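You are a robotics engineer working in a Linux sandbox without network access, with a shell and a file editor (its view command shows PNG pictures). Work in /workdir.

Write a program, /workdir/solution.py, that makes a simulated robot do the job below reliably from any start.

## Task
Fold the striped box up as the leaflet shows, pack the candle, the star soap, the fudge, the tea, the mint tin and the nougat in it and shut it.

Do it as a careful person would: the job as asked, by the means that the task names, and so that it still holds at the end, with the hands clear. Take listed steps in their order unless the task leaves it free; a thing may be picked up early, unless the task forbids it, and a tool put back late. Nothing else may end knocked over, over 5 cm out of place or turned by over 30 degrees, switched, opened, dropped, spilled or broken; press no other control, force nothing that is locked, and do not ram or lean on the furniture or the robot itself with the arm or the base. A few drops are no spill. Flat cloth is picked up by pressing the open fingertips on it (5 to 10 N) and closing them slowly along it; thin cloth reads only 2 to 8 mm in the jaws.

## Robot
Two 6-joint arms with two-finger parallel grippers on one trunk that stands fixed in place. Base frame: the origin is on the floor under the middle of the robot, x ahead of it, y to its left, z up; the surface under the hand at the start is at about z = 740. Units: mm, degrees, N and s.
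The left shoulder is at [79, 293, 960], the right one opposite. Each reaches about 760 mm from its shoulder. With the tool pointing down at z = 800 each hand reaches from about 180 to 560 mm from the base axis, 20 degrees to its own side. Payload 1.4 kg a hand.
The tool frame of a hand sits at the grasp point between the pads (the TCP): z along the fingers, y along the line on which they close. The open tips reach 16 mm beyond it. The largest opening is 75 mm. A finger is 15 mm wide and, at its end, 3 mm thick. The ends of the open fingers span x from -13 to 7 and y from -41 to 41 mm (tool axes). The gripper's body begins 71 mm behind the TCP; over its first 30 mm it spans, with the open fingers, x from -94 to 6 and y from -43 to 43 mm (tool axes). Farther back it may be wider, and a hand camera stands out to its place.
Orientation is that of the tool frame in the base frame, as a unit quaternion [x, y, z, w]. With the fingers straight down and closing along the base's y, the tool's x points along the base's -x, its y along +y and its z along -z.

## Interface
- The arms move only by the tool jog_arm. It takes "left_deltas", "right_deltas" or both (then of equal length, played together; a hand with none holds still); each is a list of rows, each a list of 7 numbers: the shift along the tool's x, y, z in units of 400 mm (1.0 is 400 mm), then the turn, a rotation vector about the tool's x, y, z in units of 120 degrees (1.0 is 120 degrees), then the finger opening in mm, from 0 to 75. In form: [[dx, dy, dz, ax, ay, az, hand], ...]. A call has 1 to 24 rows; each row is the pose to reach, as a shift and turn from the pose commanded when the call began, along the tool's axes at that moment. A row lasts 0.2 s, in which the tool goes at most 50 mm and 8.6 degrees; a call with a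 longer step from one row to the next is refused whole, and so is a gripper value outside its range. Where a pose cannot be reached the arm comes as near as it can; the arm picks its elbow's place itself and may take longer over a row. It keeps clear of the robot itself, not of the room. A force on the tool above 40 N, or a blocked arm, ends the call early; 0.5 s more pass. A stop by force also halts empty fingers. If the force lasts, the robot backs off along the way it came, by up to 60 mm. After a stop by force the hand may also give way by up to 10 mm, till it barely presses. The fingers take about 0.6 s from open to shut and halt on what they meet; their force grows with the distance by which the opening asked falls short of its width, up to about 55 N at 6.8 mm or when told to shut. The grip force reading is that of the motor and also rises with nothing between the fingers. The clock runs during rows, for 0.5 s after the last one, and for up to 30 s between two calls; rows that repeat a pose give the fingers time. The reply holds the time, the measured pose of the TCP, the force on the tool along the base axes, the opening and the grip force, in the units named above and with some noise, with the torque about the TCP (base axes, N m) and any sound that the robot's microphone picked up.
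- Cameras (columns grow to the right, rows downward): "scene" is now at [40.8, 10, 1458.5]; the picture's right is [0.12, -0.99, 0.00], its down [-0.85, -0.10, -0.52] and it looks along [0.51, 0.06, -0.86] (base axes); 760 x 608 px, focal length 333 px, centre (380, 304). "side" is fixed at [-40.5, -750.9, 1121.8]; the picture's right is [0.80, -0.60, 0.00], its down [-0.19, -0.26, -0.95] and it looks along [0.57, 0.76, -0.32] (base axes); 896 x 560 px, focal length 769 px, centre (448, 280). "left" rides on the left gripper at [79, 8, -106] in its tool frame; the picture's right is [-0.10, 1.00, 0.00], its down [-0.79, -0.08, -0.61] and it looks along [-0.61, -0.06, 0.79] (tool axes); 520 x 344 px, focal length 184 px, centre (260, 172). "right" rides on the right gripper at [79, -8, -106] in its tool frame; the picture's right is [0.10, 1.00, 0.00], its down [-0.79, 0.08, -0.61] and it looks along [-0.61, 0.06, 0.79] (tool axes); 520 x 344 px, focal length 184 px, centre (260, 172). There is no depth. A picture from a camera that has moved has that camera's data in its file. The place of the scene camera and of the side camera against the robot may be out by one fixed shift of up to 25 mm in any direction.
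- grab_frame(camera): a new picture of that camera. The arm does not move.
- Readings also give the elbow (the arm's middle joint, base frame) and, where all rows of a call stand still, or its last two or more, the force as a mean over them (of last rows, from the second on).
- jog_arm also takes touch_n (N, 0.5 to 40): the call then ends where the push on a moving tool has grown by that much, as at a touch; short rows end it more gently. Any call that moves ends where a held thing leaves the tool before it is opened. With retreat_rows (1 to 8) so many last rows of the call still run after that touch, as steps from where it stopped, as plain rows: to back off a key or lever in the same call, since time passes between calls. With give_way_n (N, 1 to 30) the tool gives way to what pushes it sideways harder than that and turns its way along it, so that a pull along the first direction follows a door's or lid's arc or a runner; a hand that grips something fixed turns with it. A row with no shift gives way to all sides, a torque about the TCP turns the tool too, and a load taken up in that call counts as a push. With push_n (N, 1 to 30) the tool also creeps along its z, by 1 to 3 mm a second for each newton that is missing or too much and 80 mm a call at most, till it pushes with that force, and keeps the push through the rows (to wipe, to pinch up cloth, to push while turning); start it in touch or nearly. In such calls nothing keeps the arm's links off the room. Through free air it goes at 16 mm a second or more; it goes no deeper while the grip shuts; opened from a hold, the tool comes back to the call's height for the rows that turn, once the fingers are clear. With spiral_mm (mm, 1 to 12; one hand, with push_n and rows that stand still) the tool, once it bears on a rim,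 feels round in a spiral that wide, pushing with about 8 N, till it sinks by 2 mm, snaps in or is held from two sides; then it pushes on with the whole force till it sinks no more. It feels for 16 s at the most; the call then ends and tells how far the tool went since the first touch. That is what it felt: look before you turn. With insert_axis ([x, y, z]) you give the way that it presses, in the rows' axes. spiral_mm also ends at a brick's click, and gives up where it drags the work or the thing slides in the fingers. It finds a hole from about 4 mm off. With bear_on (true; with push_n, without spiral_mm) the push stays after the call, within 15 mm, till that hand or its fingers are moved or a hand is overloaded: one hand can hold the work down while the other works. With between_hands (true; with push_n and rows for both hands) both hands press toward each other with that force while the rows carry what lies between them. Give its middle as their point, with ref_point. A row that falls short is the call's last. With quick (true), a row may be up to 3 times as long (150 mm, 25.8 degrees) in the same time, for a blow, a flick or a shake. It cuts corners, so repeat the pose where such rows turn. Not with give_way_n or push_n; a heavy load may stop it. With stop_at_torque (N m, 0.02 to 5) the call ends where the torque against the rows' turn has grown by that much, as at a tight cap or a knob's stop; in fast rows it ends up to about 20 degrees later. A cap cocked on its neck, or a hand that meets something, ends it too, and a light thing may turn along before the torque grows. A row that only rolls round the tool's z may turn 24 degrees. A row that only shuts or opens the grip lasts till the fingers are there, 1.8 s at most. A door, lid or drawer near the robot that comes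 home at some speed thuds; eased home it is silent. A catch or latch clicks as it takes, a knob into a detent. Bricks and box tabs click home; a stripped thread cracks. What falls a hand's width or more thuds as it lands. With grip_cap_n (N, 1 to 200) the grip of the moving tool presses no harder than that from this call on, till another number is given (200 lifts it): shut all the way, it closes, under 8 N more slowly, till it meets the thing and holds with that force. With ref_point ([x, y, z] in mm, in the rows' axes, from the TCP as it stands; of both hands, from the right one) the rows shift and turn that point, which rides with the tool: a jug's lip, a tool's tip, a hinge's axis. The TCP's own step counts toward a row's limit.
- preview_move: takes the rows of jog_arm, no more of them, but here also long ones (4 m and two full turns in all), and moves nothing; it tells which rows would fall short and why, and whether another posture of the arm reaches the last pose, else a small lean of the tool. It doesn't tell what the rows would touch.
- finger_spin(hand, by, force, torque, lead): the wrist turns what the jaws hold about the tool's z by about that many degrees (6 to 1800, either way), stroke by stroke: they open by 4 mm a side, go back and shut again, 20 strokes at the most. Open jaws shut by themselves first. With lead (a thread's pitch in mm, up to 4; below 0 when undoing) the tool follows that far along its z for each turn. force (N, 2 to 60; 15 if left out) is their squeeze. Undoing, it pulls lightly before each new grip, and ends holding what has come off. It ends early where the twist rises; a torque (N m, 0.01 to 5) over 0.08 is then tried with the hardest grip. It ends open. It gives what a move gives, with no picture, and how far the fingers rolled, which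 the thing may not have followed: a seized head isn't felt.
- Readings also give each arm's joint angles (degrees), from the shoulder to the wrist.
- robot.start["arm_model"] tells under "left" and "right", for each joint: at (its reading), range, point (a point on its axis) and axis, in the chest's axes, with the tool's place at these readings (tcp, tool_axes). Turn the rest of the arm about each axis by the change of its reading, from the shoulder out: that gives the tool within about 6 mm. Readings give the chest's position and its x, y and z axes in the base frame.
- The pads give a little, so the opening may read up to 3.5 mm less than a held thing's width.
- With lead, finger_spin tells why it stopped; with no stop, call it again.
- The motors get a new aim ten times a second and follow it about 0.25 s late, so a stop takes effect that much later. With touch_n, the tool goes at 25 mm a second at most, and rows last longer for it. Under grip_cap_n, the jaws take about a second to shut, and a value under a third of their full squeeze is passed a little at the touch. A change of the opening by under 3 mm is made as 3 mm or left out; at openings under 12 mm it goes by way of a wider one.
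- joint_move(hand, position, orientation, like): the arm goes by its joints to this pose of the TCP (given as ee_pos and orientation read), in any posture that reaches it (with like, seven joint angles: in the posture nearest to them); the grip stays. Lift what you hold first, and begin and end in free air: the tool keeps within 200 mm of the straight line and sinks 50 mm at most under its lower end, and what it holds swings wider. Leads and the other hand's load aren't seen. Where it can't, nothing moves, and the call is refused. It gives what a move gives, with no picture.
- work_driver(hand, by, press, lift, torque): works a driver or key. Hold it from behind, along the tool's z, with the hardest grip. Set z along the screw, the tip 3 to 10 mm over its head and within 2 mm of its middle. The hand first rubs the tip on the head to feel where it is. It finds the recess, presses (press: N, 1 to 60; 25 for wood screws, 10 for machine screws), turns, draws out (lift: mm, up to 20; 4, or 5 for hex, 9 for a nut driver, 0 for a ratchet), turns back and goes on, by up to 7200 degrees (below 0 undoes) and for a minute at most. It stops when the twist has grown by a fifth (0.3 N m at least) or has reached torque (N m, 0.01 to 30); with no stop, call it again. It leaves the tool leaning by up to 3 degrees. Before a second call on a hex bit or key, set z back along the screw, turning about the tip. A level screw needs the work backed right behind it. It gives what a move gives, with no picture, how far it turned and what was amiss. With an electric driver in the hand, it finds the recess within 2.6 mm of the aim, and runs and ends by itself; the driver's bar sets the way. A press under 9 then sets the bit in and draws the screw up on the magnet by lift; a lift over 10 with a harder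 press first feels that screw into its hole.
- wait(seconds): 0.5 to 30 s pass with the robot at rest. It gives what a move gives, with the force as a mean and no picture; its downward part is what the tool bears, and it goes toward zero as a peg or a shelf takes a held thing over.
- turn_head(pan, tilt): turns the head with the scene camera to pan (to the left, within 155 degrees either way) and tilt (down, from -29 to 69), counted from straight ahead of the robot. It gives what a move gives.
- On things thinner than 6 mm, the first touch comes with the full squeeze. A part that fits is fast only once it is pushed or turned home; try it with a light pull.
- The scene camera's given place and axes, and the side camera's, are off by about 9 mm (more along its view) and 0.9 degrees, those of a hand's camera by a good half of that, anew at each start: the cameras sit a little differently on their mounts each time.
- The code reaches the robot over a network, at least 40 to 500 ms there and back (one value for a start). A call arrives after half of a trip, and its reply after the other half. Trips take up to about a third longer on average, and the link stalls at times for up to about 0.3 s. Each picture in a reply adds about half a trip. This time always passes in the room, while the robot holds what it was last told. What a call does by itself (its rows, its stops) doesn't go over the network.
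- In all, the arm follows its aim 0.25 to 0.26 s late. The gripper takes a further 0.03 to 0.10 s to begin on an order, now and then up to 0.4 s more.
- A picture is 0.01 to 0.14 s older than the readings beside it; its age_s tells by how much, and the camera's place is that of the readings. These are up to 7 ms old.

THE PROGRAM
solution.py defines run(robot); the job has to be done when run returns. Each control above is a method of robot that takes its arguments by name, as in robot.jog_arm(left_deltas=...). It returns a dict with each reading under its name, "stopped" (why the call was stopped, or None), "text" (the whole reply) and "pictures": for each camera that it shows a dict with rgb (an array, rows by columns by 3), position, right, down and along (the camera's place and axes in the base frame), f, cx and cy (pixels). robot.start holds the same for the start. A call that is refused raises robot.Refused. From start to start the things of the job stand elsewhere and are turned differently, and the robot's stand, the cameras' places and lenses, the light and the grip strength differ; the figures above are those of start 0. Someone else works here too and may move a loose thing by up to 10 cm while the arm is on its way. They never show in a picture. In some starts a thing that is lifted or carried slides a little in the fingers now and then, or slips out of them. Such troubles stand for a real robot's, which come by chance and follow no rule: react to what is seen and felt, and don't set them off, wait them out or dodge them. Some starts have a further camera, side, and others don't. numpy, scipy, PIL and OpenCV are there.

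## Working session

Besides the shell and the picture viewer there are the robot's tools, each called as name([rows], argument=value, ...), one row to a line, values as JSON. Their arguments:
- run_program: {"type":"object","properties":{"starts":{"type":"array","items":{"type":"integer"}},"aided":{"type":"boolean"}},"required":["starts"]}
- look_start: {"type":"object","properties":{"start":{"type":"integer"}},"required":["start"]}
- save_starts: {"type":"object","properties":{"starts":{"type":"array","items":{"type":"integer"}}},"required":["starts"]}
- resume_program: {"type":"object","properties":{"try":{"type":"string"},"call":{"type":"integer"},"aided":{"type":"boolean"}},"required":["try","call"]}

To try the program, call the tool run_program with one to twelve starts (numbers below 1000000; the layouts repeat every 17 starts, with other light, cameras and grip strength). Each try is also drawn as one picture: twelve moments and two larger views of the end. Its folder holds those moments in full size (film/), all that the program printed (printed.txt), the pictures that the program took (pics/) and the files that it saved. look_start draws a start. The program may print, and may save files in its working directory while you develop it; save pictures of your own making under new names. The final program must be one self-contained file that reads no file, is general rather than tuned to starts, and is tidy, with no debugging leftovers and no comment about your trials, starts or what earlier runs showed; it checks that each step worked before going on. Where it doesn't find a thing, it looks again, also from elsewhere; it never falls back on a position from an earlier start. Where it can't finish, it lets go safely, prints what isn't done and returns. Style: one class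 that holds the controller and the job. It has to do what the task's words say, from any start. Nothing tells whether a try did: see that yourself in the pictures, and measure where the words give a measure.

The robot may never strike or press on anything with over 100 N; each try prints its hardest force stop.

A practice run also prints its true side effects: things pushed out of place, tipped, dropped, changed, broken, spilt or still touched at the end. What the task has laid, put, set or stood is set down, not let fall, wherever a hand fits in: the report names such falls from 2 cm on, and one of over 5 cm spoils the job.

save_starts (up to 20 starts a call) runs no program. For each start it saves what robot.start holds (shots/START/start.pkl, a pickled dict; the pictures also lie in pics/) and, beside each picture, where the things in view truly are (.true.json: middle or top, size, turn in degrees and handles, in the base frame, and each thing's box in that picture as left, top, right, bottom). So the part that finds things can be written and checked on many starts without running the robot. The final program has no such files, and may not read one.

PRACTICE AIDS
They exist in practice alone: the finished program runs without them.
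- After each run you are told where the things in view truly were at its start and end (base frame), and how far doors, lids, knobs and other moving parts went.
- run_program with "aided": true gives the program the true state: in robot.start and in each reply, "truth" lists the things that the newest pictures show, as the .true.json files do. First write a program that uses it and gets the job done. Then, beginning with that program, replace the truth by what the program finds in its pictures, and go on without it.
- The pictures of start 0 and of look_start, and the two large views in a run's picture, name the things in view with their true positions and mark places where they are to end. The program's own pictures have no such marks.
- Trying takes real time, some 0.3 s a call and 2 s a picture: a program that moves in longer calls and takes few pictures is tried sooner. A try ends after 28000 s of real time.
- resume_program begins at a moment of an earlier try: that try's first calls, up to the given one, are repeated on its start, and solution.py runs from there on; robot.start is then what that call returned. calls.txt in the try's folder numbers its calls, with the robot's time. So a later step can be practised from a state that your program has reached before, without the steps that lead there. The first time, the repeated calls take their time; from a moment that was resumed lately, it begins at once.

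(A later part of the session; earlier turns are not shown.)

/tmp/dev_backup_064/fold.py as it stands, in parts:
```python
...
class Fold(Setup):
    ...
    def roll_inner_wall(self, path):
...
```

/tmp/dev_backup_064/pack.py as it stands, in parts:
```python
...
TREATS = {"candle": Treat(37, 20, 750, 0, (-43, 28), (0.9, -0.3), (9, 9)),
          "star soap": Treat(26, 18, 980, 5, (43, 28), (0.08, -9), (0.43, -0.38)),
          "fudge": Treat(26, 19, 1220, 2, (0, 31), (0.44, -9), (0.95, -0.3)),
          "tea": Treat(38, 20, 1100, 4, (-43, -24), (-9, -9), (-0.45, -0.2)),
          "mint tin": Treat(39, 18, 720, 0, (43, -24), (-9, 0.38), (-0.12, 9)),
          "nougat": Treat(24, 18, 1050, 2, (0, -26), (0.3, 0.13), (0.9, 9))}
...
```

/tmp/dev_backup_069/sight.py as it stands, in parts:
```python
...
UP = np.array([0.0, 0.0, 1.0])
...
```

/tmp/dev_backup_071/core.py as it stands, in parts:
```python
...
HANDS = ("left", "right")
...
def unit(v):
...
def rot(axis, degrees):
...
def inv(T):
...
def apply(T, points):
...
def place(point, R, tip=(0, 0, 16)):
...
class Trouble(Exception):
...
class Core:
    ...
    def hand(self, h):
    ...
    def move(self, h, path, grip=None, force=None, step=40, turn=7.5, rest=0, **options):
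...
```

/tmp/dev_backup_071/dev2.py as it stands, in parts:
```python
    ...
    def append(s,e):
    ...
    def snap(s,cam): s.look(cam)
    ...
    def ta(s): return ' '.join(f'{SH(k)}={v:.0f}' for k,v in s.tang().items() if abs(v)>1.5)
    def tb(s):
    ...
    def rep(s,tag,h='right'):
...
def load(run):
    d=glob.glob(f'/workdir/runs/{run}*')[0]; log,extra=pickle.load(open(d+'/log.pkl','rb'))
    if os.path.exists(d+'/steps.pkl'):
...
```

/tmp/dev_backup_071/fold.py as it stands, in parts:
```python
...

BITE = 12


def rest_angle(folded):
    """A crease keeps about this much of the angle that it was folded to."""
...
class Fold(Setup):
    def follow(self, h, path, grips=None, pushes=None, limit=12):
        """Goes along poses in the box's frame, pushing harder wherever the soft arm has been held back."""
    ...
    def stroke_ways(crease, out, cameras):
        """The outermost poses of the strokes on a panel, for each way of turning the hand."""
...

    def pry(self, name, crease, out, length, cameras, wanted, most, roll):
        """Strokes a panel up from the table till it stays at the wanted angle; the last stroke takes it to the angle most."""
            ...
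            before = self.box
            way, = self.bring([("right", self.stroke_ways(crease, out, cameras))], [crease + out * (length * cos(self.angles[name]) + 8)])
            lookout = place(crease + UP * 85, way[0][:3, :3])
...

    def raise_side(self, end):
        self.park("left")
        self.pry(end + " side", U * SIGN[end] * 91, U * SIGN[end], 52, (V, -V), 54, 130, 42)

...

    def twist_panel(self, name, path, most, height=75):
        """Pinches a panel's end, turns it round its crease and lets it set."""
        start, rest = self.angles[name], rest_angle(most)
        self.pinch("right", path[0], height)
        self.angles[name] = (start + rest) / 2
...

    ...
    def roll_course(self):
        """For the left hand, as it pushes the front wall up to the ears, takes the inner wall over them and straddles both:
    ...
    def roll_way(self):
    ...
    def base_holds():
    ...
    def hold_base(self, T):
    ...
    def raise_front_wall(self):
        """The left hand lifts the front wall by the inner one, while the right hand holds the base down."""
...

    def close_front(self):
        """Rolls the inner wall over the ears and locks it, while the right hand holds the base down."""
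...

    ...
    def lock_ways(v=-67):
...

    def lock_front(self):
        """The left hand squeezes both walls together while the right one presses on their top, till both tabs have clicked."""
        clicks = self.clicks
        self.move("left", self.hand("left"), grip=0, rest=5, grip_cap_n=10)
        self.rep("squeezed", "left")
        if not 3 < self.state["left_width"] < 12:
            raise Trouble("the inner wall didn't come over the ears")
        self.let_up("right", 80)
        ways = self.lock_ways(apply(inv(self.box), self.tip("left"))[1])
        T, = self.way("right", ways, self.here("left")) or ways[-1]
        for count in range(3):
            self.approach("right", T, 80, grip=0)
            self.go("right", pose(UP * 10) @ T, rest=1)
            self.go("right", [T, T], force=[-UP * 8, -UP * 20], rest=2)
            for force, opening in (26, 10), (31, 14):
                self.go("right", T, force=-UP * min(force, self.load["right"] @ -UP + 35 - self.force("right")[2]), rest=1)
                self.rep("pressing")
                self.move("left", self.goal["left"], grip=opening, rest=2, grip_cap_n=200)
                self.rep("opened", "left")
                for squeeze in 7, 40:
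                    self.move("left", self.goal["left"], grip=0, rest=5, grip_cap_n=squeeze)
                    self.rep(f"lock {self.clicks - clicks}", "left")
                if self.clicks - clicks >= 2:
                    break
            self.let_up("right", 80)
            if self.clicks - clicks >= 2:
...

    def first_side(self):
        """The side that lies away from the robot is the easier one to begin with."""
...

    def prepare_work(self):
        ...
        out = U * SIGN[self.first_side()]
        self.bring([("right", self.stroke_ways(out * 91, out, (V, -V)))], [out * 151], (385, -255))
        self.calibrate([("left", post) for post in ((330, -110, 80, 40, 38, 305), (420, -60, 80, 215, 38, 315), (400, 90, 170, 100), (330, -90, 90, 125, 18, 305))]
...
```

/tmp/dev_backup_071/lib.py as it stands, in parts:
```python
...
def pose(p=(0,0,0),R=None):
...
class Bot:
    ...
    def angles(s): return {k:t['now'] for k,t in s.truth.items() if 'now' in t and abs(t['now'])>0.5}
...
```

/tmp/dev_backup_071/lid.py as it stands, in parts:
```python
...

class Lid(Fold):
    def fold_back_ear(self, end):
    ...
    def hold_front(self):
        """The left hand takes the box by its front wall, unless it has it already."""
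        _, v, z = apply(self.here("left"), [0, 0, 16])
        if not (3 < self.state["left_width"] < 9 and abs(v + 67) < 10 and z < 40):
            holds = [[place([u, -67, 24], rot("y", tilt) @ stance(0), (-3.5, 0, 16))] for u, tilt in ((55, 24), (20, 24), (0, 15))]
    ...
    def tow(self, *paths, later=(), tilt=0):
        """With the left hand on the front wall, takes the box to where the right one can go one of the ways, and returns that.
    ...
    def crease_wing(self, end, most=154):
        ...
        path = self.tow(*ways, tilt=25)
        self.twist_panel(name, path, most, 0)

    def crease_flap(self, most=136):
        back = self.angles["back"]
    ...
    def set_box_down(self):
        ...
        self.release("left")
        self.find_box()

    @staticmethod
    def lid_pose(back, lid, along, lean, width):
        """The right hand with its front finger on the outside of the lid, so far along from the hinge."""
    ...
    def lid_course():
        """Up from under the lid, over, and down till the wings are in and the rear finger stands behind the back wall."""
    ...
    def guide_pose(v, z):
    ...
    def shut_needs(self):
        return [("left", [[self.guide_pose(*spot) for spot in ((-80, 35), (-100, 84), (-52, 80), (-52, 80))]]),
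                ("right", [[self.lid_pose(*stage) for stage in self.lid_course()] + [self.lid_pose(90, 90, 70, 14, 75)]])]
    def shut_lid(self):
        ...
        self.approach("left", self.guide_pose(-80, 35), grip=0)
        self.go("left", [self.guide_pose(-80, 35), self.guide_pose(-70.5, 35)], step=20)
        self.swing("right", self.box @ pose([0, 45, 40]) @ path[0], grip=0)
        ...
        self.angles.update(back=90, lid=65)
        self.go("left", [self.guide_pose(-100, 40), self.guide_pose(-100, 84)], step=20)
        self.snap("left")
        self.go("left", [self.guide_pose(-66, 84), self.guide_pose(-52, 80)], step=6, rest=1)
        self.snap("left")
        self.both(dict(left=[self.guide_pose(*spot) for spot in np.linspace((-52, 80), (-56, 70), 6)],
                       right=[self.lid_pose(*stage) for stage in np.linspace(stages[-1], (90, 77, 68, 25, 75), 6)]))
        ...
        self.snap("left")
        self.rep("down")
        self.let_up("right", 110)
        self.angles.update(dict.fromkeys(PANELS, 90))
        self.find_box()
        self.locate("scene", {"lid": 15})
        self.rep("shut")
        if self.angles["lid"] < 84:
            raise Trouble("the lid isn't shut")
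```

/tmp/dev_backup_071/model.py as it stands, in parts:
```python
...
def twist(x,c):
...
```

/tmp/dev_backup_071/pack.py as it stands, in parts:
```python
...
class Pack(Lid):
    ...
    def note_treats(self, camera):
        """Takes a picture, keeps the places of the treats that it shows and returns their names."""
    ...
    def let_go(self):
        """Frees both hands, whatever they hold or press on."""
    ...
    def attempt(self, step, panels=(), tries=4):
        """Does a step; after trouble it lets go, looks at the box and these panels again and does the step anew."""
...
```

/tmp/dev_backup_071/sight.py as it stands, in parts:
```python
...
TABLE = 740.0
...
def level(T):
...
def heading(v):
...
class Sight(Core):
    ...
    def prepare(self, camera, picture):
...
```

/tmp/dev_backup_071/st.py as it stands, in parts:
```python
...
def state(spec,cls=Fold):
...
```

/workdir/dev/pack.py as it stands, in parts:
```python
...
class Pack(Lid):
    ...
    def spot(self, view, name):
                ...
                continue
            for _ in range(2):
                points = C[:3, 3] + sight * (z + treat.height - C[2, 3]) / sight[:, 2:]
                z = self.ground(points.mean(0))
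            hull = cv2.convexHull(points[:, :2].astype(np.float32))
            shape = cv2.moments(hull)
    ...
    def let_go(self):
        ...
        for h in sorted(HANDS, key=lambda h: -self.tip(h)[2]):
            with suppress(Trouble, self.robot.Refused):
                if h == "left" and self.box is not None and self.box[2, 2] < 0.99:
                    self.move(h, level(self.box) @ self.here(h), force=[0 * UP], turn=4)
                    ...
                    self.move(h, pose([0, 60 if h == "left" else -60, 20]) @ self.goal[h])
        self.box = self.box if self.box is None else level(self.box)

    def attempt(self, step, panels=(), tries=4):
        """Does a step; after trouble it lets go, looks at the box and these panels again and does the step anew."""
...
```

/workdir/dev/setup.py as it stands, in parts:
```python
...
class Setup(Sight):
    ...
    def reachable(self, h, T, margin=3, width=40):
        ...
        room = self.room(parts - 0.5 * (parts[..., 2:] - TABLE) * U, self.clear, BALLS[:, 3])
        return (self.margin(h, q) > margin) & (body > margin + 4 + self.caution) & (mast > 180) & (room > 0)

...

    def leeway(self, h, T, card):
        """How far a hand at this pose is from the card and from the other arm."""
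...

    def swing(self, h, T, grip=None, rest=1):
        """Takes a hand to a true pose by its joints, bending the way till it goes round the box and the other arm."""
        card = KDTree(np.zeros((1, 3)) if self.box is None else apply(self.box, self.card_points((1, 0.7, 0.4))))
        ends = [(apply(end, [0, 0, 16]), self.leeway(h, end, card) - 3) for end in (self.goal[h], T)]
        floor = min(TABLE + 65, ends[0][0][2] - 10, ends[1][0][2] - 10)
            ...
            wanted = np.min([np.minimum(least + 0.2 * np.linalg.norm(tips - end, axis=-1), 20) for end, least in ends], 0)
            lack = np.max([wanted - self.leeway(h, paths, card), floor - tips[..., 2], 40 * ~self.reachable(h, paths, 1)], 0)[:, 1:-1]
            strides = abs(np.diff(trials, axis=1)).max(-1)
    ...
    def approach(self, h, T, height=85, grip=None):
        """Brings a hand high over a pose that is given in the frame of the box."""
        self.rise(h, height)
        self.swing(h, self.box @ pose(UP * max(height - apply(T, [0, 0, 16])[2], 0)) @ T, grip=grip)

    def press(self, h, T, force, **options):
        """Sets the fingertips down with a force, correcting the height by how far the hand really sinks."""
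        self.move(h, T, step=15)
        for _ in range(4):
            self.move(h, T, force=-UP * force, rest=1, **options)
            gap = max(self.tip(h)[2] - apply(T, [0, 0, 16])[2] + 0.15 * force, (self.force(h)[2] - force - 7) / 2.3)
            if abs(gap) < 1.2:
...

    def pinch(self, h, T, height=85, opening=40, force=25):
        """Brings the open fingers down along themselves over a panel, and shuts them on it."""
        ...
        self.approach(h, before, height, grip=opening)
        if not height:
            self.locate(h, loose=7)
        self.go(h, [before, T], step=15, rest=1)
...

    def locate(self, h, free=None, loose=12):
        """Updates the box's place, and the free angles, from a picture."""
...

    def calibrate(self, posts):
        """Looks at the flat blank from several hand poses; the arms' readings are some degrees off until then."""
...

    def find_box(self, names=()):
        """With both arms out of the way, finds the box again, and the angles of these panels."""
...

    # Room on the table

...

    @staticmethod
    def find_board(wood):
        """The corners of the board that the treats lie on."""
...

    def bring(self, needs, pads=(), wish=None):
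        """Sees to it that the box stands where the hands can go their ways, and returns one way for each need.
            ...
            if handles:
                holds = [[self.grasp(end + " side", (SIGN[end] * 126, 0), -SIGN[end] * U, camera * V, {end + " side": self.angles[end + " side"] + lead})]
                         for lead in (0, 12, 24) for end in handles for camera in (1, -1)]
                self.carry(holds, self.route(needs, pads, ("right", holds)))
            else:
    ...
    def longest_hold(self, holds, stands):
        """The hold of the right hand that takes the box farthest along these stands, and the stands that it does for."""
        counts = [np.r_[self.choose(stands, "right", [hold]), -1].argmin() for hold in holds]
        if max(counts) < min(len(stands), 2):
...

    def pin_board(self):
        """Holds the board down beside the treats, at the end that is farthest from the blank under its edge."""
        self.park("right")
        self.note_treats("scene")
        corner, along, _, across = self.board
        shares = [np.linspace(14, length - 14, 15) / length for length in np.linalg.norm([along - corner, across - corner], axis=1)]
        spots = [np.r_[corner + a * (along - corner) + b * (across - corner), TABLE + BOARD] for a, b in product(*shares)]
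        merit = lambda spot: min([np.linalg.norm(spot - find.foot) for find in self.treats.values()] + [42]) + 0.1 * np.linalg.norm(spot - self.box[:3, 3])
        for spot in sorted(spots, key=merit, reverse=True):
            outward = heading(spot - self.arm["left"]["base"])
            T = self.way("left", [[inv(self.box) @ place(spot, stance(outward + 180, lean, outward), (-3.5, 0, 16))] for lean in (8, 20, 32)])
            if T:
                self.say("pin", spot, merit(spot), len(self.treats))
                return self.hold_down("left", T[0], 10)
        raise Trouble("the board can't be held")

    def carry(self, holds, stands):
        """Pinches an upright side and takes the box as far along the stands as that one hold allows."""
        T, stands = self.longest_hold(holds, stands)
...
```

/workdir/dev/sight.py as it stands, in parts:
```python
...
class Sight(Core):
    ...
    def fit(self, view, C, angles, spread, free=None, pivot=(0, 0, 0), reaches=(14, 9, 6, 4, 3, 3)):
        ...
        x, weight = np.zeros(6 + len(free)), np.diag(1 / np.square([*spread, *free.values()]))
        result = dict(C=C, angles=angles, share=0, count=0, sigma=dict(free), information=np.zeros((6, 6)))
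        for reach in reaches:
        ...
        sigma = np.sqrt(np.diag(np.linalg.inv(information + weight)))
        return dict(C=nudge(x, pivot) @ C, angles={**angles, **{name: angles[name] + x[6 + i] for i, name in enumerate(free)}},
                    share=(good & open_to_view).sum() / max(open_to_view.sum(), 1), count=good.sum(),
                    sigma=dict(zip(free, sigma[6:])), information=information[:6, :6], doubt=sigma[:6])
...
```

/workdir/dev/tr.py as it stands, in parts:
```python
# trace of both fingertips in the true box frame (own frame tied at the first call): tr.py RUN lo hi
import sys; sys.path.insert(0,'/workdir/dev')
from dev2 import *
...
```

View /workdir/v/m.png

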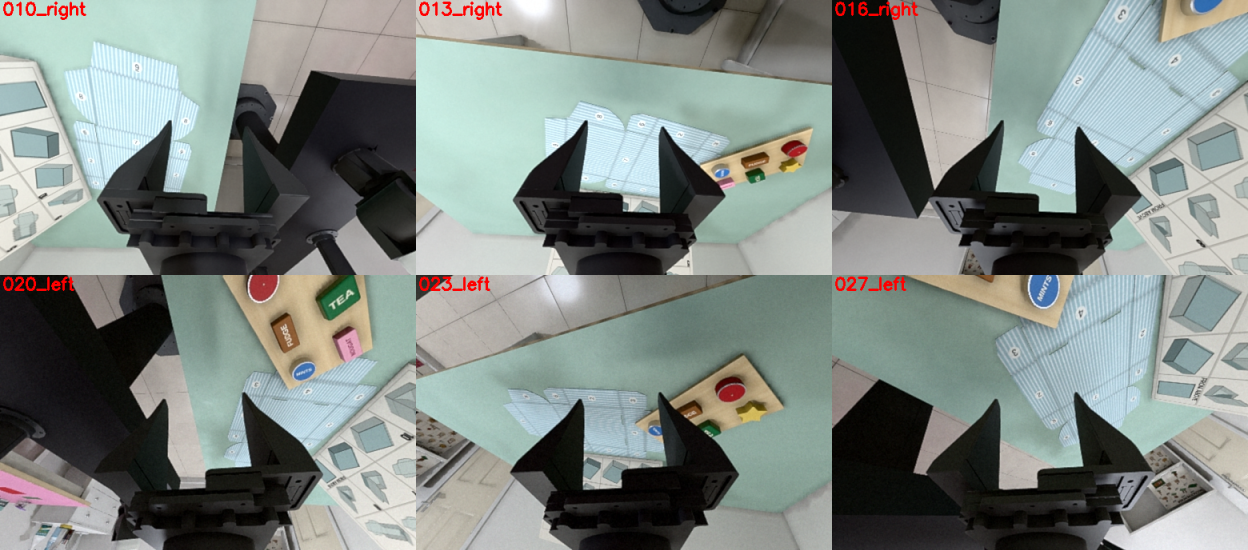

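```bash
cd /workdir; cat > /tmp/sh.py <<'EOF_PY'
import sys; sys.path.insert(0,'/workdir/dev')
from dev2 import *
from pack import *
class B(Pack):
    def say(s,*a): print(*a)
    def short(s,k): return k
    def tang(s): return s.e['ang']
    def look(s,h): return s.prepare(h,s.e['pic'][h])
for run in '070_start1','070_start3','071_start2','071_start4','071_start5','071_start8':
    log,ex=load(run); b=B.__new__(B); b.__dict__.update(ex)
    i=[i for i,e in enumerate(log) if e['angles']['lid']==65 and e['pic']][0]; e=log[i]; b.e=e; b.state=e['state']; b.box=e['box']; b.angles=dict(e['angles'])
    t0,t1=log[i-9]['tb'],e['tb']; print(run,'true shift',b.box[:3,:3].T@np.subtract(t1['centre'],t0['centre']),end=' ')
    b.locate('left',{'lid':8,'flap':12},10)
EOF_PY
python /tmp/sh.py
```

```text
Traceback (most recent call last):
  File "/tmp/sh.py", line 11, in <module>
    i=[i for i,e in enumerate(log) if e['angles']['lid']==65 and e['pic']][0]; e=log[i]; b.e=e; b.state=e['state']; b.box=e['box']; b.angles=dict(e['angles'])
      ~~~~~~~~~~~~~~~~~~~~~~~~~~~~~~~~~~~~~~~~~~~~~~~~~~~~~~~~~~~~~~~~~~~~^^^
IndexError: list index out of range
```

```bash
cd /workdir; sed -i "s/log,ex=load(run)/log,ex=load(run+'\/')/" /tmp/sh.py; sed -i "s#d=glob.glob(f'/workdir/runs/{run}\*')\[0\]#d=(glob.glob(f'/workdir/runs/{run}')+glob.glob(f'/workdir/runs/{run}*'))[0]#" dev/dev2.py; python /tmp/sh.py
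```

```text
070_start1 true shift [-0. -3.  0.]   see left 0.39 45 [-2.2 13.9  0.1] 3.7 lid 65>63~3(61) flap 77>77~12(76)
070_start3 true shift [ 0. -3.  0.]   see left 0.66 88 [-31.8  86.4  -0.5] 3.1 lid 65>70~2(62) flap 77>76~12(75)
071_start2 true shift [ -0.6 -11.2   0. ]   see left 0.76 60 [ 0.9 16.2  0.1] -0.4 lid 65>61~3(58) flap 72>72~12(75)
071_start4 true shift [  1.1 -10.1   0. ]   see left 0.69 61 [-59.2  85.   -0.6] 2.4 lid 65>72~3(61) flap 72>72~12(76)
071_start5 true shift [ 0.4 -4.   0. ]   see left 0.72 78 [-25.5  49.4   0. ] 0.8 lid 65>71~3(62) flap 75>75~12(76)
071_start8 true shift [-0.1 -6.1  0. ]   see left 0.82 66 [-7.4 16.4  0.1] -1.1 lid 65>67~3(61) flap 76>73~12(77)
```

```bash
cd /workdir; python - <<'EOF_PY'
import glob,re,numpy as np
R=[]
for f in sorted(glob.glob('runs/07[01]*/log.txt')):
    what='prep'
    for l in open(f):
        if 'DONE' in l: what=l.split('DONE')[1][:22]
        m=re.search(r'^(\d+) .*see (\w+) ([\d.]+) (\d+) \[(.*?)\] (\S+)(.*)',l)
        if m: R.append((f[5:16],m[1],m[2],float(m[3]),int(m[4]),np.array(m[5].split(),float),float(m[6]),m[7].strip(),what))
for cam in 'scene','right','left':
    X=[r for r in R if r[2]==cam]
    if X: print(cam,len(X),np.percentile([r[3] for r in X],[1,5,25,50]),np.percentile([r[4] for r in X],[1,5,25,50]))
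for r in R:
    err=[abs(int(a)-int(t)) for a,s,t in re.findall(r'>(-?\d+)~(\d+)\((-?\d+)\)',r[7]) if int(s)<5 and t!='999']
    if r[3]<0.75 or np.linalg.norm(r[5])>22 or max(err+[0])>9: print(r[0],r[1],r[2],r[3],r[4],r[5].round(),r[6],r[7][:60],'|',r[8])
EOF_PY
```

```text
scene 110 [0.4954 0.5945 0.84   0.9   ] [152.09 164.8  222.   288.5 ]
right 535 [0.5806 0.84   0.93   0.97  ] [ 42.34  57.    87.   100.  ]
070_start1/ 548 scene 0.92 411 [-0.  0.  0.] -0.3 back 19>20~1(-0) |  set the box down fron
070_start13 508 scene 0.74 244 [-13. -12.  -1.] -5.5 back 33>38~1(37) nw 0>-3~5(1) |  raise the back wall n
070_start13 540 scene 0.59 160 [-11. -24.   0.] -10.9 back 37>34~1(44) nw 32>3~18(-6) |  raise the back wall n
070_start13 541 scene 0.6 179 [-11. -32.  -0.] -17.8 back 37>48~1(44) nw 32>32~25(-6) |  raise the back wall n
070_start13 543 right 0.73 64 [-3. -7. -0.] -1.7 back 48>71~1(43) nw 32>32~20(-6) |  raise the back wall n
070_start3/ 479 right 0.93 80 [-3. -0. -0.] 0.2 back 37>69~1(38) fw 1>1~20(1) |  crease the near wing 
070_start3/ 536 scene 0.94 375 [-0.  0. -0.] 0.0 back 18>18~1(33) |  set the box down fw=8
070_start3/ 549 scene 0.95 376 [-0.  0. -0.] 0.0 back 18>17~1(33) |  set the box down fw=8
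071_start13 473 scene 0.66 250 [-15.  -1.  -0.] -1.2 front 45>91~1(90) inner 60>25~24(90) |  raise the front wall 
071_start13 544 right 0.79 149 [ 9. -0.  1.] 1.2 front 90>90~1(90) inner 60>48~4(84) |  raise the front wall 
071_start13 546 right 0.68 95 [-7. -4. -0.] -0.0  |  raise the front wall 
071_start2/ 448 right 0.5 68 [  0.   2. -10.] 0.2  |  fold the near back ea
071_start2/ 503 right 0.65 135 [-26.  -8.  -0.] 3.5  |  crease the far wing n
071_start2/ 623 scene 0.55 163 [  1. -24.  -0.] -0.3  |  pack the nougat ns=89
071_start2/ 624 scene 0.67 210 [  0. -25.  -0.] -0.3 back 90>120~4(82) lid 90>89~2(52) |  pack the nougat ns=89
071_start2/ 626 right 0.15 10 [ 0.  2. -0.] -0.3 back 120>111~9(64) lid 89>89~5(55) |  pack the nougat ns=89
071_start2/ 628 scene 0.49 134 [ 17. -86.  -0.] -18.9  |  pack the nougat ns=89
071_start2/ 629 scene 0.62 201 [ 17. -86.  -0.] -18.2 back 120>48~2(64) lid 89>124~3(55) |  pack the nougat ns=89
071_start2/ 631 right 0.55 97 [ 48. -48.  -0.] -8.6 back 48>51~3(62) lid 124>124~3(56) |  pack the nougat ns=89
071_start2/ 633 scene 0.64 222 [ 43. -27.   0.] -8.8  |  pack the nougat ns=89
071_start2/ 634 scene 0.9 278 [0. 1. 0.] 0.3 back 46>47~2(62) lid 123>51~2(56) |  pack the nougat ns=89
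071_start2/ 637 right 0.0 43 [-0. -6.  0.] -4.8 back 47>47~5(8) lid 51>51~4(93) |  pack the nougat ns=89
071_start2/ 640 scene 0.43 167 [ 9. 50. -0.] 6.6  |  pack the nougat ns=89
071_start4/ 501 right 0.13 19 [ 0. -0.  0.] 0.2  |  fold the near back ea
071_start4/ 554 scene 0.67 284 [-22.  -3.   0.] -2.1  |  crease the flap inner
071_start4/ 558 scene 0.69 304 [ 0. -1.  0.] 0.2 back 10>8~1(19) |  set the box down inne
071_start4/ 572 scene 0.66 276 [-18.  -4.   0.] -2.9 back 8>8~1(19) |  pack the candle inner
071_start4/ 586 scene 0.66 278 [-0. -0.  0.] -0.0 back 8>8~1(19) |  pack the star soap in
071_start4/ 600 scene 0.63 287 [-0.  0. -0.] 0.0 back 8>11~1(19) |  pack the fudge inner=
071_start4/ 610 scene 0.7 304 [ 0.  0. -0.] -0.1  |  pack the fudge inner=
071_start4/ 614 scene 0.72 308 [-1. -0.  0.] -0.0 back 12>11~1(19) |  pack the fudge inner=
071_start4/ 628 scene 0.7 288 [-5. -3.  0.] -1.6 back 11>11~1(19) |  pack the tea inner=87
071_start4/ 642 scene 0.71 291 [ 0. -0.  0.] -0.2 back 11>12~1(19) |  pack the mint tin inn
071_start4/ 653 scene 0.71 291 [-0.  0.  0.] 0.0  |  pack the nougat inner
071_start4/ 674 scene 0.74 296 [22.  2. -0.] -0.2  |  pack the nougat inner
071_start5/ 472 right 0.64 86 [  1.   1. -14.] -0.1  |  fold the near back ea
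071_start5/ 511 right 0.25 170 [-52. -93.   0.] 0.6  |  crease the far wing i
071_start5/ 530 scene 0.86 221 [ 0.  0. -0.] -0.2 back 19>21~1(0) |  set the box down inne
071_start6/ 431 right 0.89 191 [-1. -2. -1.] -0.4 front 86>87~1(90) inner 60>52~4(84) |  raise the front wall 
071_start6/ 500 scene 0.55 242 [-14.   2.  -1.] -0.4 front 45>86~1(90) inner 60>35~25(84) |  raise the front wall 
071_start6/ 501 scene 0.56 241 [-14.   2.  -1.] -0.4 front 45>86~1(90) inner 60>35~25(84) |  raise the front wall 
071_start7/ 395 right 0.71 78 [-4. -5.  0.] 1.7  |  raise the front wall 
071_start7/ 467 right 0.88 131 [-0. -0.  1.] -0.1 front 50>51~3(52) inner 60>58~4(75) |  raise the front wall 
071_start7/ 528 right 0.88 132 [ 0. -0.  0.] -0.1 front 50>51~3(52) inner 60>59~4(76) |  raise the front wall 
071_start7/ 585 right 0.89 135 [-1.  0.  0.] 0.0 front 50>50~3(52) inner 60>60~4(76) |  raise the front wall 
071_start8/ 127 right 0.99 122 [31. -2.  2.] 0.6  |  raise the far side fs
071_start8/ 419 right 0.68 117 [  1.   0. -11.] 0.5  |  fold the near back ea
071_start8/ 446 right 0.74 170 [ 2.  6. -3.] 1.7  |  crease the near wing 
071_start8/ 477 scene 0.84 298 [ 0. -1.  0.] -0.3 back 17>17~1(0) |  set the box down ns=8
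071_start9/ 434 right 0.91 223 [-1.  0. -1.] -0.2 front 82>86~1(90) inner 60>59~4(84) |  raise the front wall 
071_start9/ 580 right 0.95 200 [ 2.  1. -0.] 0.1 front 83>86~1(90) inner 60>53~4(88) |  raise the front wall 
```

```bash
cd /workdir; dev/O 071_start4 554,600,674 3 0.42; cp v/m.png v/a.png; dev/O 071_start5 511,472 3 0.42; cp v/m.png v/b.png; dev/O 071_start6 500,431 3 0.42;  python - <<'EOF_PY'
import cv2,numpy as np
cv2.imwrite('/workdir/v/m.png',np.vstack([cv2.imread('/workdir/v/%s.png'%n) for n in 'abm']))
EOF_PY
```

```text
(no output)
```

View /workdir/v/m.png

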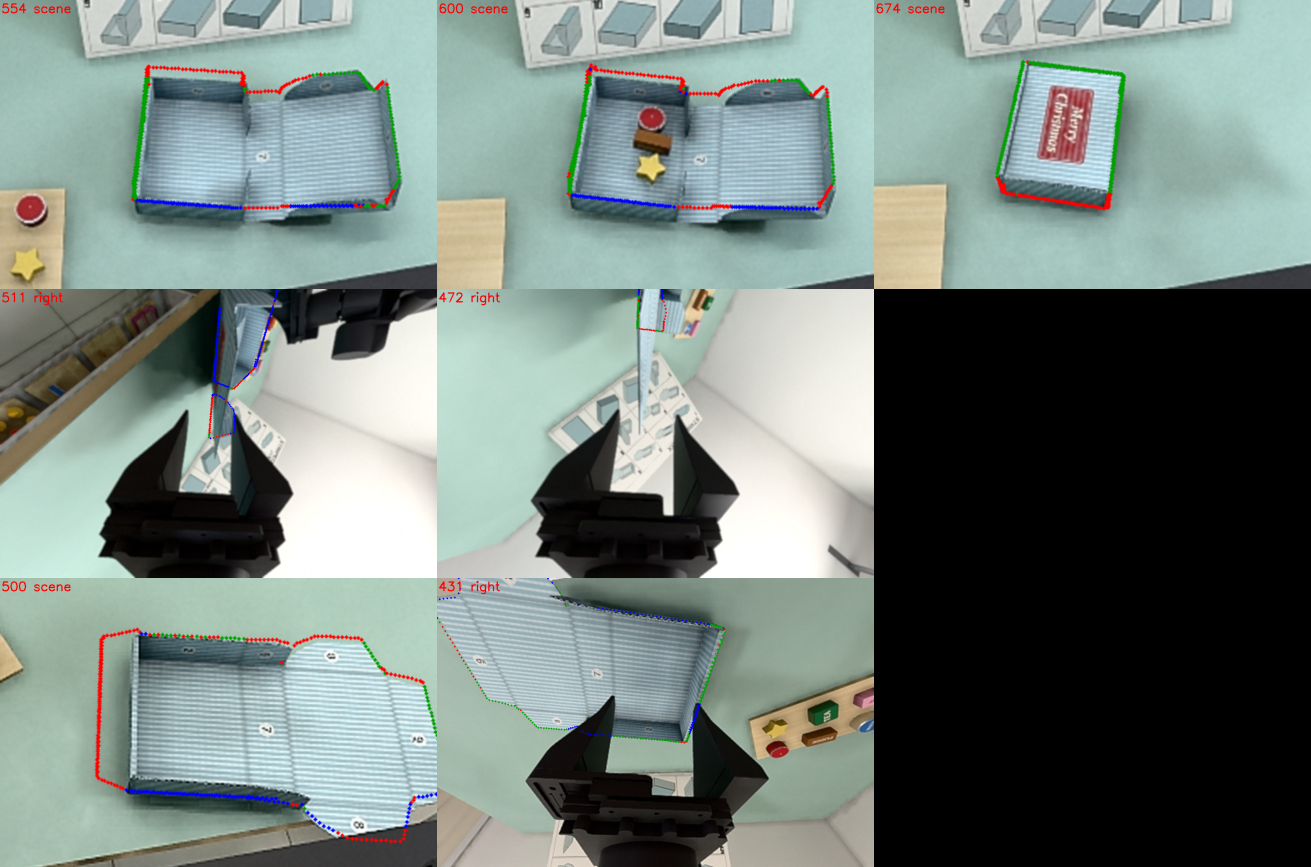

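```bash
cd /workdir; cat > dev/ed.py <<'EOF_PY'
def edit(path,*pairs):
    s=open('/workdir/dev/'+path).read()
    for a,b in zip(pairs[::2],pairs[1::2]):
        if isinstance(a,tuple):
            i=s.index(a[0]); j=s.index(a[1],i+1) if a[1] else len(s); s=s[:i]+b+s[j:]
        else:
            assert s.count(a)==1,(path,s.count(a),a); s=s.replace(a,b)
    open('/workdir/dev/'+path,'w').write(s)
EOF_PY
cat > /tmp/e1.py <<'EOF_PY'
import sys; sys.path.insert(0,'/workdir/dev')
from ed import edit
edit('setup.py',
"(body > margin + 4 + self.caution)","(body > margin + 6 + self.caution)",
('    def leeway(self','    def swing('),'''    def gap_at(self, h, T, width=0):
        """The room between the arms if one hand goes to a pose, and opens this far."""
        hands, widths = {**self.goal, h: T}, {**self.grip, h: max(self.grip[h], width)}
        return self.gap(*map(hands.get, HANDS), [*map(widths.get, HANDS)])

    def card_cloud(self):
        return KDTree(np.zeros((1, 3)) if self.box is None else apply(self.box, self.card_points((1, 0.7, 0.4))))

    def leeway(self, h, T, card, width=0):
        """How far a hand at this pose is from the card and from the other arm."""
        radii = BALLS[:, 3] + (BALLS[:, 2] > -30) * max(self.grip[h], width) * 0.3
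        return np.minimum((card.query(apply(T, BALLS[:, :3]))[0] - radii).min(-1), self.gap_at(h, T, width))

''',
'''        card = KDTree(np.zeros((1, 3)) if self.box is None else apply(self.box, self.card_points((1, 0.7, 0.4))))
        ends = [(apply(end, [0, 0, 16]), self.leeway(h, end, card) - 3) for end in (self.goal[h], T)]''',
'''        card, width = self.card_cloud(), grip or 0
        ends = [(apply(end, [0, 0, 16]), self.leeway(h, end, card, width) - 3) for end in (self.goal[h], T)]''',
"wanted - self.leeway(h, paths, card),","wanted - self.leeway(h, paths, card, width),",
'''        for _ in range(4):
            self.move(h, T, force=-UP * force, rest=1, **options)''','''        for _ in range(9):
            self.move(h, T, force=-UP * force, rest=1, **options)''',
"def pinch(self, h, T, height=85, opening=40, force=25):","def pinch(self, h, T, height=85, opening=40, force=25, look=False):",
"        if not height:\n            self.locate(h, loose=7)","        if look:\n            self.locate(h, loose=7)",
('    def locate(self','    def calibrate('),'''    def holds_front(self):
        _, v, z = apply(self.here("left"), [0, 0, 16])
        return 3 < self.state["left_width"] < 12 and abs(v + 67) < 25 and z < 50

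    def locate(self, h, free=None, loose=12, states=()):
        """Updates the box's place, and the free angles, from a picture; states are further guesses at the angles."""
        view = self.look(h)
        C = inv(self.box) @ self.camera(view)
        pivot = apply(inv(self.box), self.tip(h)) * [1, 1, 0] if h in HANDS else np.zeros(3)
        flat = self.box[2, 2] > 0.99
        spread = (loose, loose, 1, 0.3, 0.3, loose / 4) if flat else (loose,) * 3 + (loose / 3,) * 3
        asked, free = free or {}, {name: 3 for name, angle in self.angles.items() if abs(angle) > 4} | (free or {})
        states = states or [{name: self.angles[name] + way * doubt} for name, doubt in asked.items() if doubt > 7 for way in (-1, 1)]
        guesses = [self.angles] + [self.angles | state for state in states]
        fits = [self.fit(view, C, angles, spread, free, pivot, (22, 14, 9, 6, 4, 3, 3)) for angles in guesses]
        for enough, radius, turn in (0.85, 48, 9), (0.72, 128, 30):
            if flat and not self.holds_front() and max(fit["share"] * (fit["count"] > 24) for fit in fits) < enough:
                farther = [self.fit(view, self.search(view, C, angles, radius, turn), angles, spread, free, pivot) for angles in guesses]
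                fits += [fit for fit in farther if fit["share"] > (0.78 if h in HANDS else 0.6)]
        fit = max(fits, key=lambda fit: fit["count"] * fit["share"] ** 2)
        moved = C @ inv(fit["C"])
        self.say("  see", h, f"{fit['share']:.2f}", fit["count"], apply(moved, pivot) - pivot, f"{heading(moved[:3, 0]):.1f}",
                 *(f"{self.short(k)} {self.angles[k]:.0f}>{fit['angles'][k]:.0f}~{fit['sigma'][k]:.0f}({self.tang().get(k, 999):.0f})" for k in asked))
        if fit["share"] < 0.6 or fit["count"] < 25:
            return None
        self.box = level(self.box @ moved) if flat else self.box @ moved
        self.angles = {name: fit["angles"][name] if fit["sigma"].get(name, 0) < 5 or fit["guess"][name] != angle else angle for name, angle in self.angles.items()}
        return fit

''',
('    def find_box(self','    # Room on the table'),'''    def find_box(self, states=()):
        """With both arms out of the way, finds the box again, and the angles that it may have near one of these states."""
        for h in HANDS:
            self.park(h)
        names = [name for state in states for name in state]
        fit = self.locate("scene", dict.fromkeys(names, 15), 15, states)
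        if fit and not names:
            return
        card = self.card_cloud()
        views = [place([u, v, z], stance(camera, lean, 90)) for z, lean in ((130, 0), (140, 25), (190, 0)) for camera in (0, 60, -60)
                 for u, v in ((30, 0), (90, 60), (-30, 60), (30, -90))]
        if T := self.way("right", [[T] for T in views if self.leeway("right", self.box @ T, card, 75) > 35]):
            self.approach("right", T[0], grip=75)
            fit = self.locate("right", {name: 2 + 1.5 * fit["sigma"][name] if fit else 15 for name in names}, 12, () if fit else states) or fit
        if not fit:
            raise Trouble("the box wasn't found")

''',
('    def pin_board(self','    def carry('),'''    def pin_board(self):
        """Holds the board down between two treats, at the end that is farthest from the blank under its edge."""
        self.park("right")
        known, middle = self.note_treats("scene"), self.board.mean(0)
        end = max((self.board + np.roll(self.board, 1, 0)) / 2, key=lambda end: np.linalg.norm(end - middle) + 0.1 * np.linalg.norm(end - self.box[:2, 3]))
        along = heading(end - middle)
        spot = np.r_[end, TABLE + BOARD] - 24 * towards(along)
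        outward = heading(spot - self.arm["left"]["base"])
        T = self.way("left", [[inv(self.box) @ place(spot, stance(along + turn, lean, outward), (-3.5, 0, 16))] for lean in (0, 10, 20, 30) for turn in (0, 180)])
        if not T:
            raise Trouble("the board can't be held")
        self.approach("left", T[0], 70, grip=0)
        shifts = [find.foot - known[name].foot for name, find in self.note_treats("left").items() if name in known]
        self.say("pin", spot, shifts)
        self.press("left", pose(np.median(shifts or [0 * UP], 0) * [1, 1, 0]) @ self.box @ T[0], 10)
        self.rep("pinned", "left")

''',
'''                holds = [[self.grasp(end + " side", (SIGN[end] * 126, 0), -SIGN[end] * U, camera * V, {end + " side": self.angles[end + " side"] + lead})]
                         for lead in (0, 12, 24) for end in handles for camera in (1, -1)]
''','''                holds = [hold for lead in (0, 12, 24) for end in handles for hold in self.side_holds(end, self.angles[end + " side"] + lead)]
''',
'''    def bring(self, needs''','''    def side_holds(self, end, angle):
        return [[self.grasp(end + " side", (SIGN[end] * 126, 0), -SIGN[end] * U, camera * V, {end + " side": angle})] for camera in (1, -1)]

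    def bring(self, needs''',
'np.r_[self.choose(stands, "right", [hold]), -1]','np.r_[self.choose(stands, "right", [hold], margin=0), -1]',
'''        self.rise(h, height)

    def grasp(''','''        self.rise(h, height)

    def back_off(self, h):
        """Takes a hand a little way up, to where it has most room."""
        shifts = 45 * unit([(x, y, 1) for x, y in product((0, -1, 1, -3, 3), repeat=2)])
        ends = pose(shifts) @ self.goal[h]
        self.move(h, ends[(np.minimum(self.gap_at(h, ends), 30) + 20 * self.reachable(h, ends, 0, self.grip[h]) + 0.2 * shifts[:, 2]).argmax()])

    def grasp(''')
edit('sight.py',
"result = dict(C=C, angles=angles, share=0,","result = dict(C=C, angles=angles, guess=angles, share=0,",
"for i, name in enumerate(free)}},\n                    share=","for i, name in enumerate(free)}}, guess=angles,\n                    share=")
edit('fold.py',
"def pry(self, name, crease, out, length, cameras, wanted, most, roll):","def pry(self, name, crease, out, length, cameras, wanted, most, roll, later=()):",
'''way, = self.bring([("right", self.stroke_ways(crease, out, cameras))], [''','''way, *_ = self.bring([("right", self.stroke_ways(crease, out, cameras)), *later], [''',
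"52, (V, -V), 54, 130, 42)","52, (V, -V), 54, 130, 42, [(\"right\", self.side_holds(end, 72))])",
'''        self.bring([("right", self.stroke_ways(out * 91, out, (V, -V)))], [out * 151], (385, -255))''',
'''        self.bring([("right", self.stroke_ways(out * 91, out, (V, -V))), ("right", self.side_holds(self.first_side(), 72))], [out * 151], (385, -255))''',
('    def close_front(self','    @staticmethod\n    def lock_ways'),'''    def roll_inner_wall(self):
        """The left hand rolls the inner wall over the ears, while the right one holds the base down."""
        self.raise_front_wall()
        roll, (*_, widths, pushes) = self.roll_way(), zip(*self.roll_course())
        _, hold, _ = self.bring([("left", [roll], self.base_holds()[0][0]), ("right", self.base_holds()), ("right", self.lock_ways(), roll[-1])])
        self.hold_base(hold[0])
        self.approach("left", roll[0], 130, grip=widths[0])
        self.go("left", roll[0], step=20)
        self.angles.update(front=52, top=30, inner=76)
        self.follow("left", roll[1:], list(widths[1:]), pushes[1:])
        self.move("left", self.hand("left"), grip=0, rest=5, grip_cap_n=10)
        self.rep("squeezed", "left")
        if not 3 < self.state["left_width"] < 12:
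            raise Trouble("the inner wall didn't come over the ears")
        self.angles.update(FRONT_STATES[-1])
        self.let_up("right", 80)

    def close_front(self):
        if self.clicks < 2:
            if self.angles["front"] < 80:
                self.roll_inner_wall()
            self.lock_front()
        self.park("right")
        if self.holds_front():
            self.release("left", 90, 50)
        self.angles.update(FRONT_STATES[-1] | dict.fromkeys(("near side", "far side", "near front ear", "far front ear"), 90))
        self.find_box([dict.fromkeys(("near back ear", "far back ear"), -5)])

''',
('    def lock_front(self','    def first_side('),'''    def lock_front(self):
        """The left hand squeezes both walls together while the right one presses on their top, till both tabs have clicked."""
        self.hold_front()
        for shift in (0, 0), (14, 3), (20, -3):
            ways = [[pose([*shift, 0]) @ T] for T, in self.lock_ways(apply(inv(self.box), self.tip("left"))[1])]
            T, = self.way("right", ways, self.here("left")) or self.tow(*ways)
            self.approach("right", T, 80, grip=0)
            self.go("right", pose(UP * 10) @ T, rest=1)
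            self.go("right", [T, T], force=[-UP * 8, -UP * 20], rest=2)
            for force, opening in (26, 10), (31, 14):
                self.go("right", T, force=-UP * min(force, self.load["right"] @ -UP + 35 - self.force("right")[2]), rest=1)
                self.rep("pressing")
                self.move("left", self.goal["left"], grip=opening, rest=2, grip_cap_n=200)
                self.rep("opened", "left")
                for squeeze in 7, 40:
                    self.move("left", self.goal["left"], grip=0, rest=5, grip_cap_n=squeeze)
                    self.rep(f"lock {self.clicks}", "left")
                if self.clicks >= 2:
                    break
            self.let_up("right", 80)
            if self.clicks >= 2:
                return
        raise Trouble("the front wall didn't lock")

''',
"def twist_panel(self, name, path, most, height=75):","def twist_panel(self, name, path, most, height=75, look=False):",
'self.pinch("right", path[0], height)','self.pinch("right", path[0], height, look=look)',
"BITE = 12\n",'''BITE = 12
# How the front wall may stand: flat, raised, rolled and sprung back, or shut.
FRONT_STATES = [dict(front=front, top=top, inner=inner) for front, top, inner in ((0, 0, 42), (32, 3, 42), (52, 30, 76), (90, 90, 90))]
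''')
edit('lid.py',
'''        _, v, z = apply(self.here("left"), [0, 0, 16])
        if not (3 < self.state["left_width"] < 9 and abs(v + 67) < 10 and z < 40):''','''        if not self.holds_front():''',
"self.twist_panel(name, path, most, 0)\n\n    def crease_flap","self.twist_panel(name, path, most, 0, True)\n\n    def crease_flap",
('    @staticmethod\n    def lid_course','    @staticmethod\n    def guide_pose'),'''    def lid_course(self):
        """Up from behind the lid, over, and down till the wings are in and the rear finger stands behind the back wall."""
        back, lid = max(self.angles["back"] - 12, 8), self.angles["lid"] * (self.angles["lid"] > 15)
        stops = [(back, lid, 120, 45, 0), (back / 2 + 45, lid, 120, 45, 0), (90, lid, 118, 35, 0), (90, max(lid, 40), 118, 35, 0),
                 (90, max(lid, 45), 66, 35, 75), (90, 65, 66, 35, 75)]
        return [stage for a, b in zip(stops, stops[1:]) for stage in np.linspace(a, b, 9)[:-1]] + stops[-1:]

''',
"((-80, 35), (-100, 84), (-52, 80), (-52, 80))","((-80, 35), (-100, 90), (-45, 88), (-49, 70))",
'''        self.find_box()
        self.bring(self.shut_needs())''','''        self.find_box()
        if self.is_shut():
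            return
        self.bring(self.shut_needs())''',
"self.guide_pose(-70.5, 35)]","self.guide_pose(-63, 35)]",
'''[self.guide_pose(-100, 40), self.guide_pose(-100, 84)], step=20)
        self.snap("left")
        self.go("left", [self.guide_pose(-66, 84), self.guide_pose(-52, 80)], step=6, rest=1)
        self.snap("left")''','''[self.guide_pose(-100, 40), self.guide_pose(-100, 90)], step=20)
        self.go("left", [self.guide_pose(-62, 92), self.guide_pose(-45, 88)], step=6, rest=1)
        self.rep("guiding", "left")''',
"np.linspace((-52, 80), (-56, 70), 6)","np.linspace((-45, 88), (-49, 70), 6)",
('''        self.snap("left")
        self.rep("down")''',None),'''        self.rep("down")
        self.let_up("right", 110)
        self.angles.update(LID_STATES[-1])
        self.find_box(LID_STATES)
        self.rep("shut")
        if not self.is_shut():
            raise Trouble("the lid isn't shut")

    def is_shut(self):
        return self.angles["back"] > 82 and self.angles["lid"] > 82
''',
"class Lid(Fold):",'''# How the lid may stand: open, sprung back more or less, or shut.
LID_STATES = [dict(back=back, lid=lid, flap=flap) for back, lid, flap in ((20, 2, 76), (25, 50, 70), (55, 50, 70), (82, 52, 70), (90, 90, 88))]


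class Lid(Fold):''')
edit('pack.py',
('''            with suppress(Trouble, self.robot.Refused):
                self.rise(h, 90)''','        self.box = self.box if'),'''            for _ in range(2):
                with suppress(Trouble, self.robot.Refused):
                    self.back_off(h)
''',
('    def attempt(self',None),'''    def attempt(self, step, states, tries=4):
        """Does a step; after trouble it lets go, looks at which of these states the box is in, and does the step anew."""
        self.caution = 0
        for count in range(tries):
            try:
                if count and any(abs(angle) > 10 for angle in self.angles.values()):
                    self.find_box(states)
                elif count:
                    self.survey()
                return step()
            except (Trouble, self.robot.Refused) as trouble:
                self.say("TROUBLE", trouble, self.ta(), self.tb())
                self.caution += 3 * ("would meet" in str(trouble) or "blocked" in str(trouble))
                self.let_go()
                if count == tries - 1:
                    raise

    def agenda(self):
        """What is to be done, in order, with the states that each step may leave the box in."""
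        swung = lambda *names: [{name: angle} for name in names for angle in (0, 30, 60, 85)]
        yield "prepare the work", self.prepare_work, ()
        for end in sorted(("near", "far"), key=lambda end: end != self.first_side()):
            yield f"raise the {end} side", partial(self.raise_side, end), swung(end + " side")
        yield "set the sides upright", self.set_sides, swung("near side", "far side")
        yield "bend the inner wall", self.bend_inner_wall, swung("inner")
        for end in "near", "far":
            yield f"fold the {end} front ear", partial(self.fold_front_ear, end), swung(end + " front ear")
        yield "raise the front wall", self.raise_front_wall, FRONT_STATES[:2]
        yield "roll and lock the inner wall", self.close_front, FRONT_STATES
        for end in "far", "near":
            yield f"fold the {end} back ear", partial(self.fold_back_ear, end), swung(end + " back ear")
        yield "raise the back wall", self.raise_back_wall, swung("back")[:3]
        for end in "near", "far":
            yield f"crease the {end} wing", partial(self.crease_wing, end), [dict(back=35) | state for state in swung(end + " wing")]
        yield "crease the flap", self.crease_flap, [dict(back=back) | state for state in swung("flap") for back in (18, 35)]
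        yield "set the box down", self.set_box_down, swung("back")[:2]
        for name in TREATS:
            yield f"pack the {name}", partial(self.pack, name), ()
        yield "shut the lid", self.shut_lid, LID_STATES
''')
EOF_PY
python /tmp/e1.py; python dev/lint.py | grep -v top
cat > dev/evs.py <<'EOF_PY'
# scene fits of the folded box against the truth: evs.py PREFIX..
import sys; sys.path.insert(0,'/workdir/dev')
from dev2 import *
from pack import *
class B(Pack):
    def say(s,*a): pass
    def short(s,k): return k
    def tang(s): return {}
    def look(s,h): return s.prepare(h,s.e['pic'][h])
rng=np.random.default_rng(0); ALL=[]
for d in sorted(g for p in sys.argv[1:] for g in glob.glob(f'/workdir/runs/{p}*')):
    run=d.split('/')[-1]
    if not os.path.exists(d+'/1.state'): continue
    log,ex=load(run); b=B.__new__(B); b.__dict__.update(ex); S=pickle.load(open(d+'/1.state','rb')); b.goal=S['goal']
    TB=lambda t:pose([*t['centre'][:2],TABLE],rot('z',t['yaw'])); G=S['box']@inv(TB(S['truth']['striped box'])); out=[]; last=None
    for e in log:
        if e['n']>S['n'] and e['pic'] and 'scene' in e['pic'] and e['angles']['near side']>40:
            key=(tuple(e['tb']['centre']),round(e['ang'].get('back',0)),round(e['ang'].get('front',0)))
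            if key==last: continue
            last=key; T=G@TB(e['tb']); b.e=e; b.state=e['state']
            ang={k:e['ang'].get(k,v) if k not in('back','lid') or e['ang'].get('back',0)>5 else v for k,v in e['angles'].items()}
            for k in range(2):
                b.angles={k:v+rng.normal(0,2)*(v>5) for k,v in ang.items()}; b.box=T@twist([*rng.normal(0,8,2),0,0,0,rng.normal(0,2)])
                f=b.locate('scene',{},15); D=inv(T)@b.box; out.append((e['n'],f['share'] if f else 0,*D[:2,3])); ALL.append(out[-1])
    print(run,' '.join(f'{n}:{s:.2f}({u:.0f},{v:.0f})' for n,s,u,v in out if s<0.75 or max(abs(u),abs(v))>7))
A=np.array(ALL); print(len(A),'share',np.percentile(A[:,1]*100,[5,25,50]),'err',np.percentile(np.linalg.norm(A[:,2:],axis=1),[50,75,90,97]))
EOF_PY
export OMP_NUM_THREADS=1; time python dev/evs.py 070 071
```

```text
pack unused attempt
pack unused agenda
070_start0 
070_start1 
070_start13 508:0.74(-2,0) 540:0.00(-1,-16) 540:0.00(-8,-25)
070_start15 
070_start2 
070_start3 
070_start5 
070_start8 
071_start13 473:0.74(-13,-4) 473:0.71(-14,-4) 542:0.73(-13,-3) 542:0.68(-14,-2) 554:0.73(-14,-2) 554:0.78(-11,-2)
071_start15 
071_start2 623:0.00(4,-1) 623:0.00(3,2) 628:0.66(-3,4) 628:0.63(-3,3) 633:0.64(-2,3) 640:0.00(9,14) 640:0.00(-3,6)
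071_start4 554:0.65(-18,-5) 554:0.64(-18,-5) 569:0.00(-0,-5) 569:0.00(-12,3) 625:0.00(8,0) 625:0.00(-13,15) 674:0.79(-20,4)
071_start5 
071_start6 500:0.64(-18,2) 500:0.00(12,-10)
071_start7 
071_start8 
071_start9 
94 share [ 0.  75.9 88.9] err [ 2.2  4.6 14.  18.9]
real	0m33.450s
user	0m30.897s
sys	0m3.065s
```

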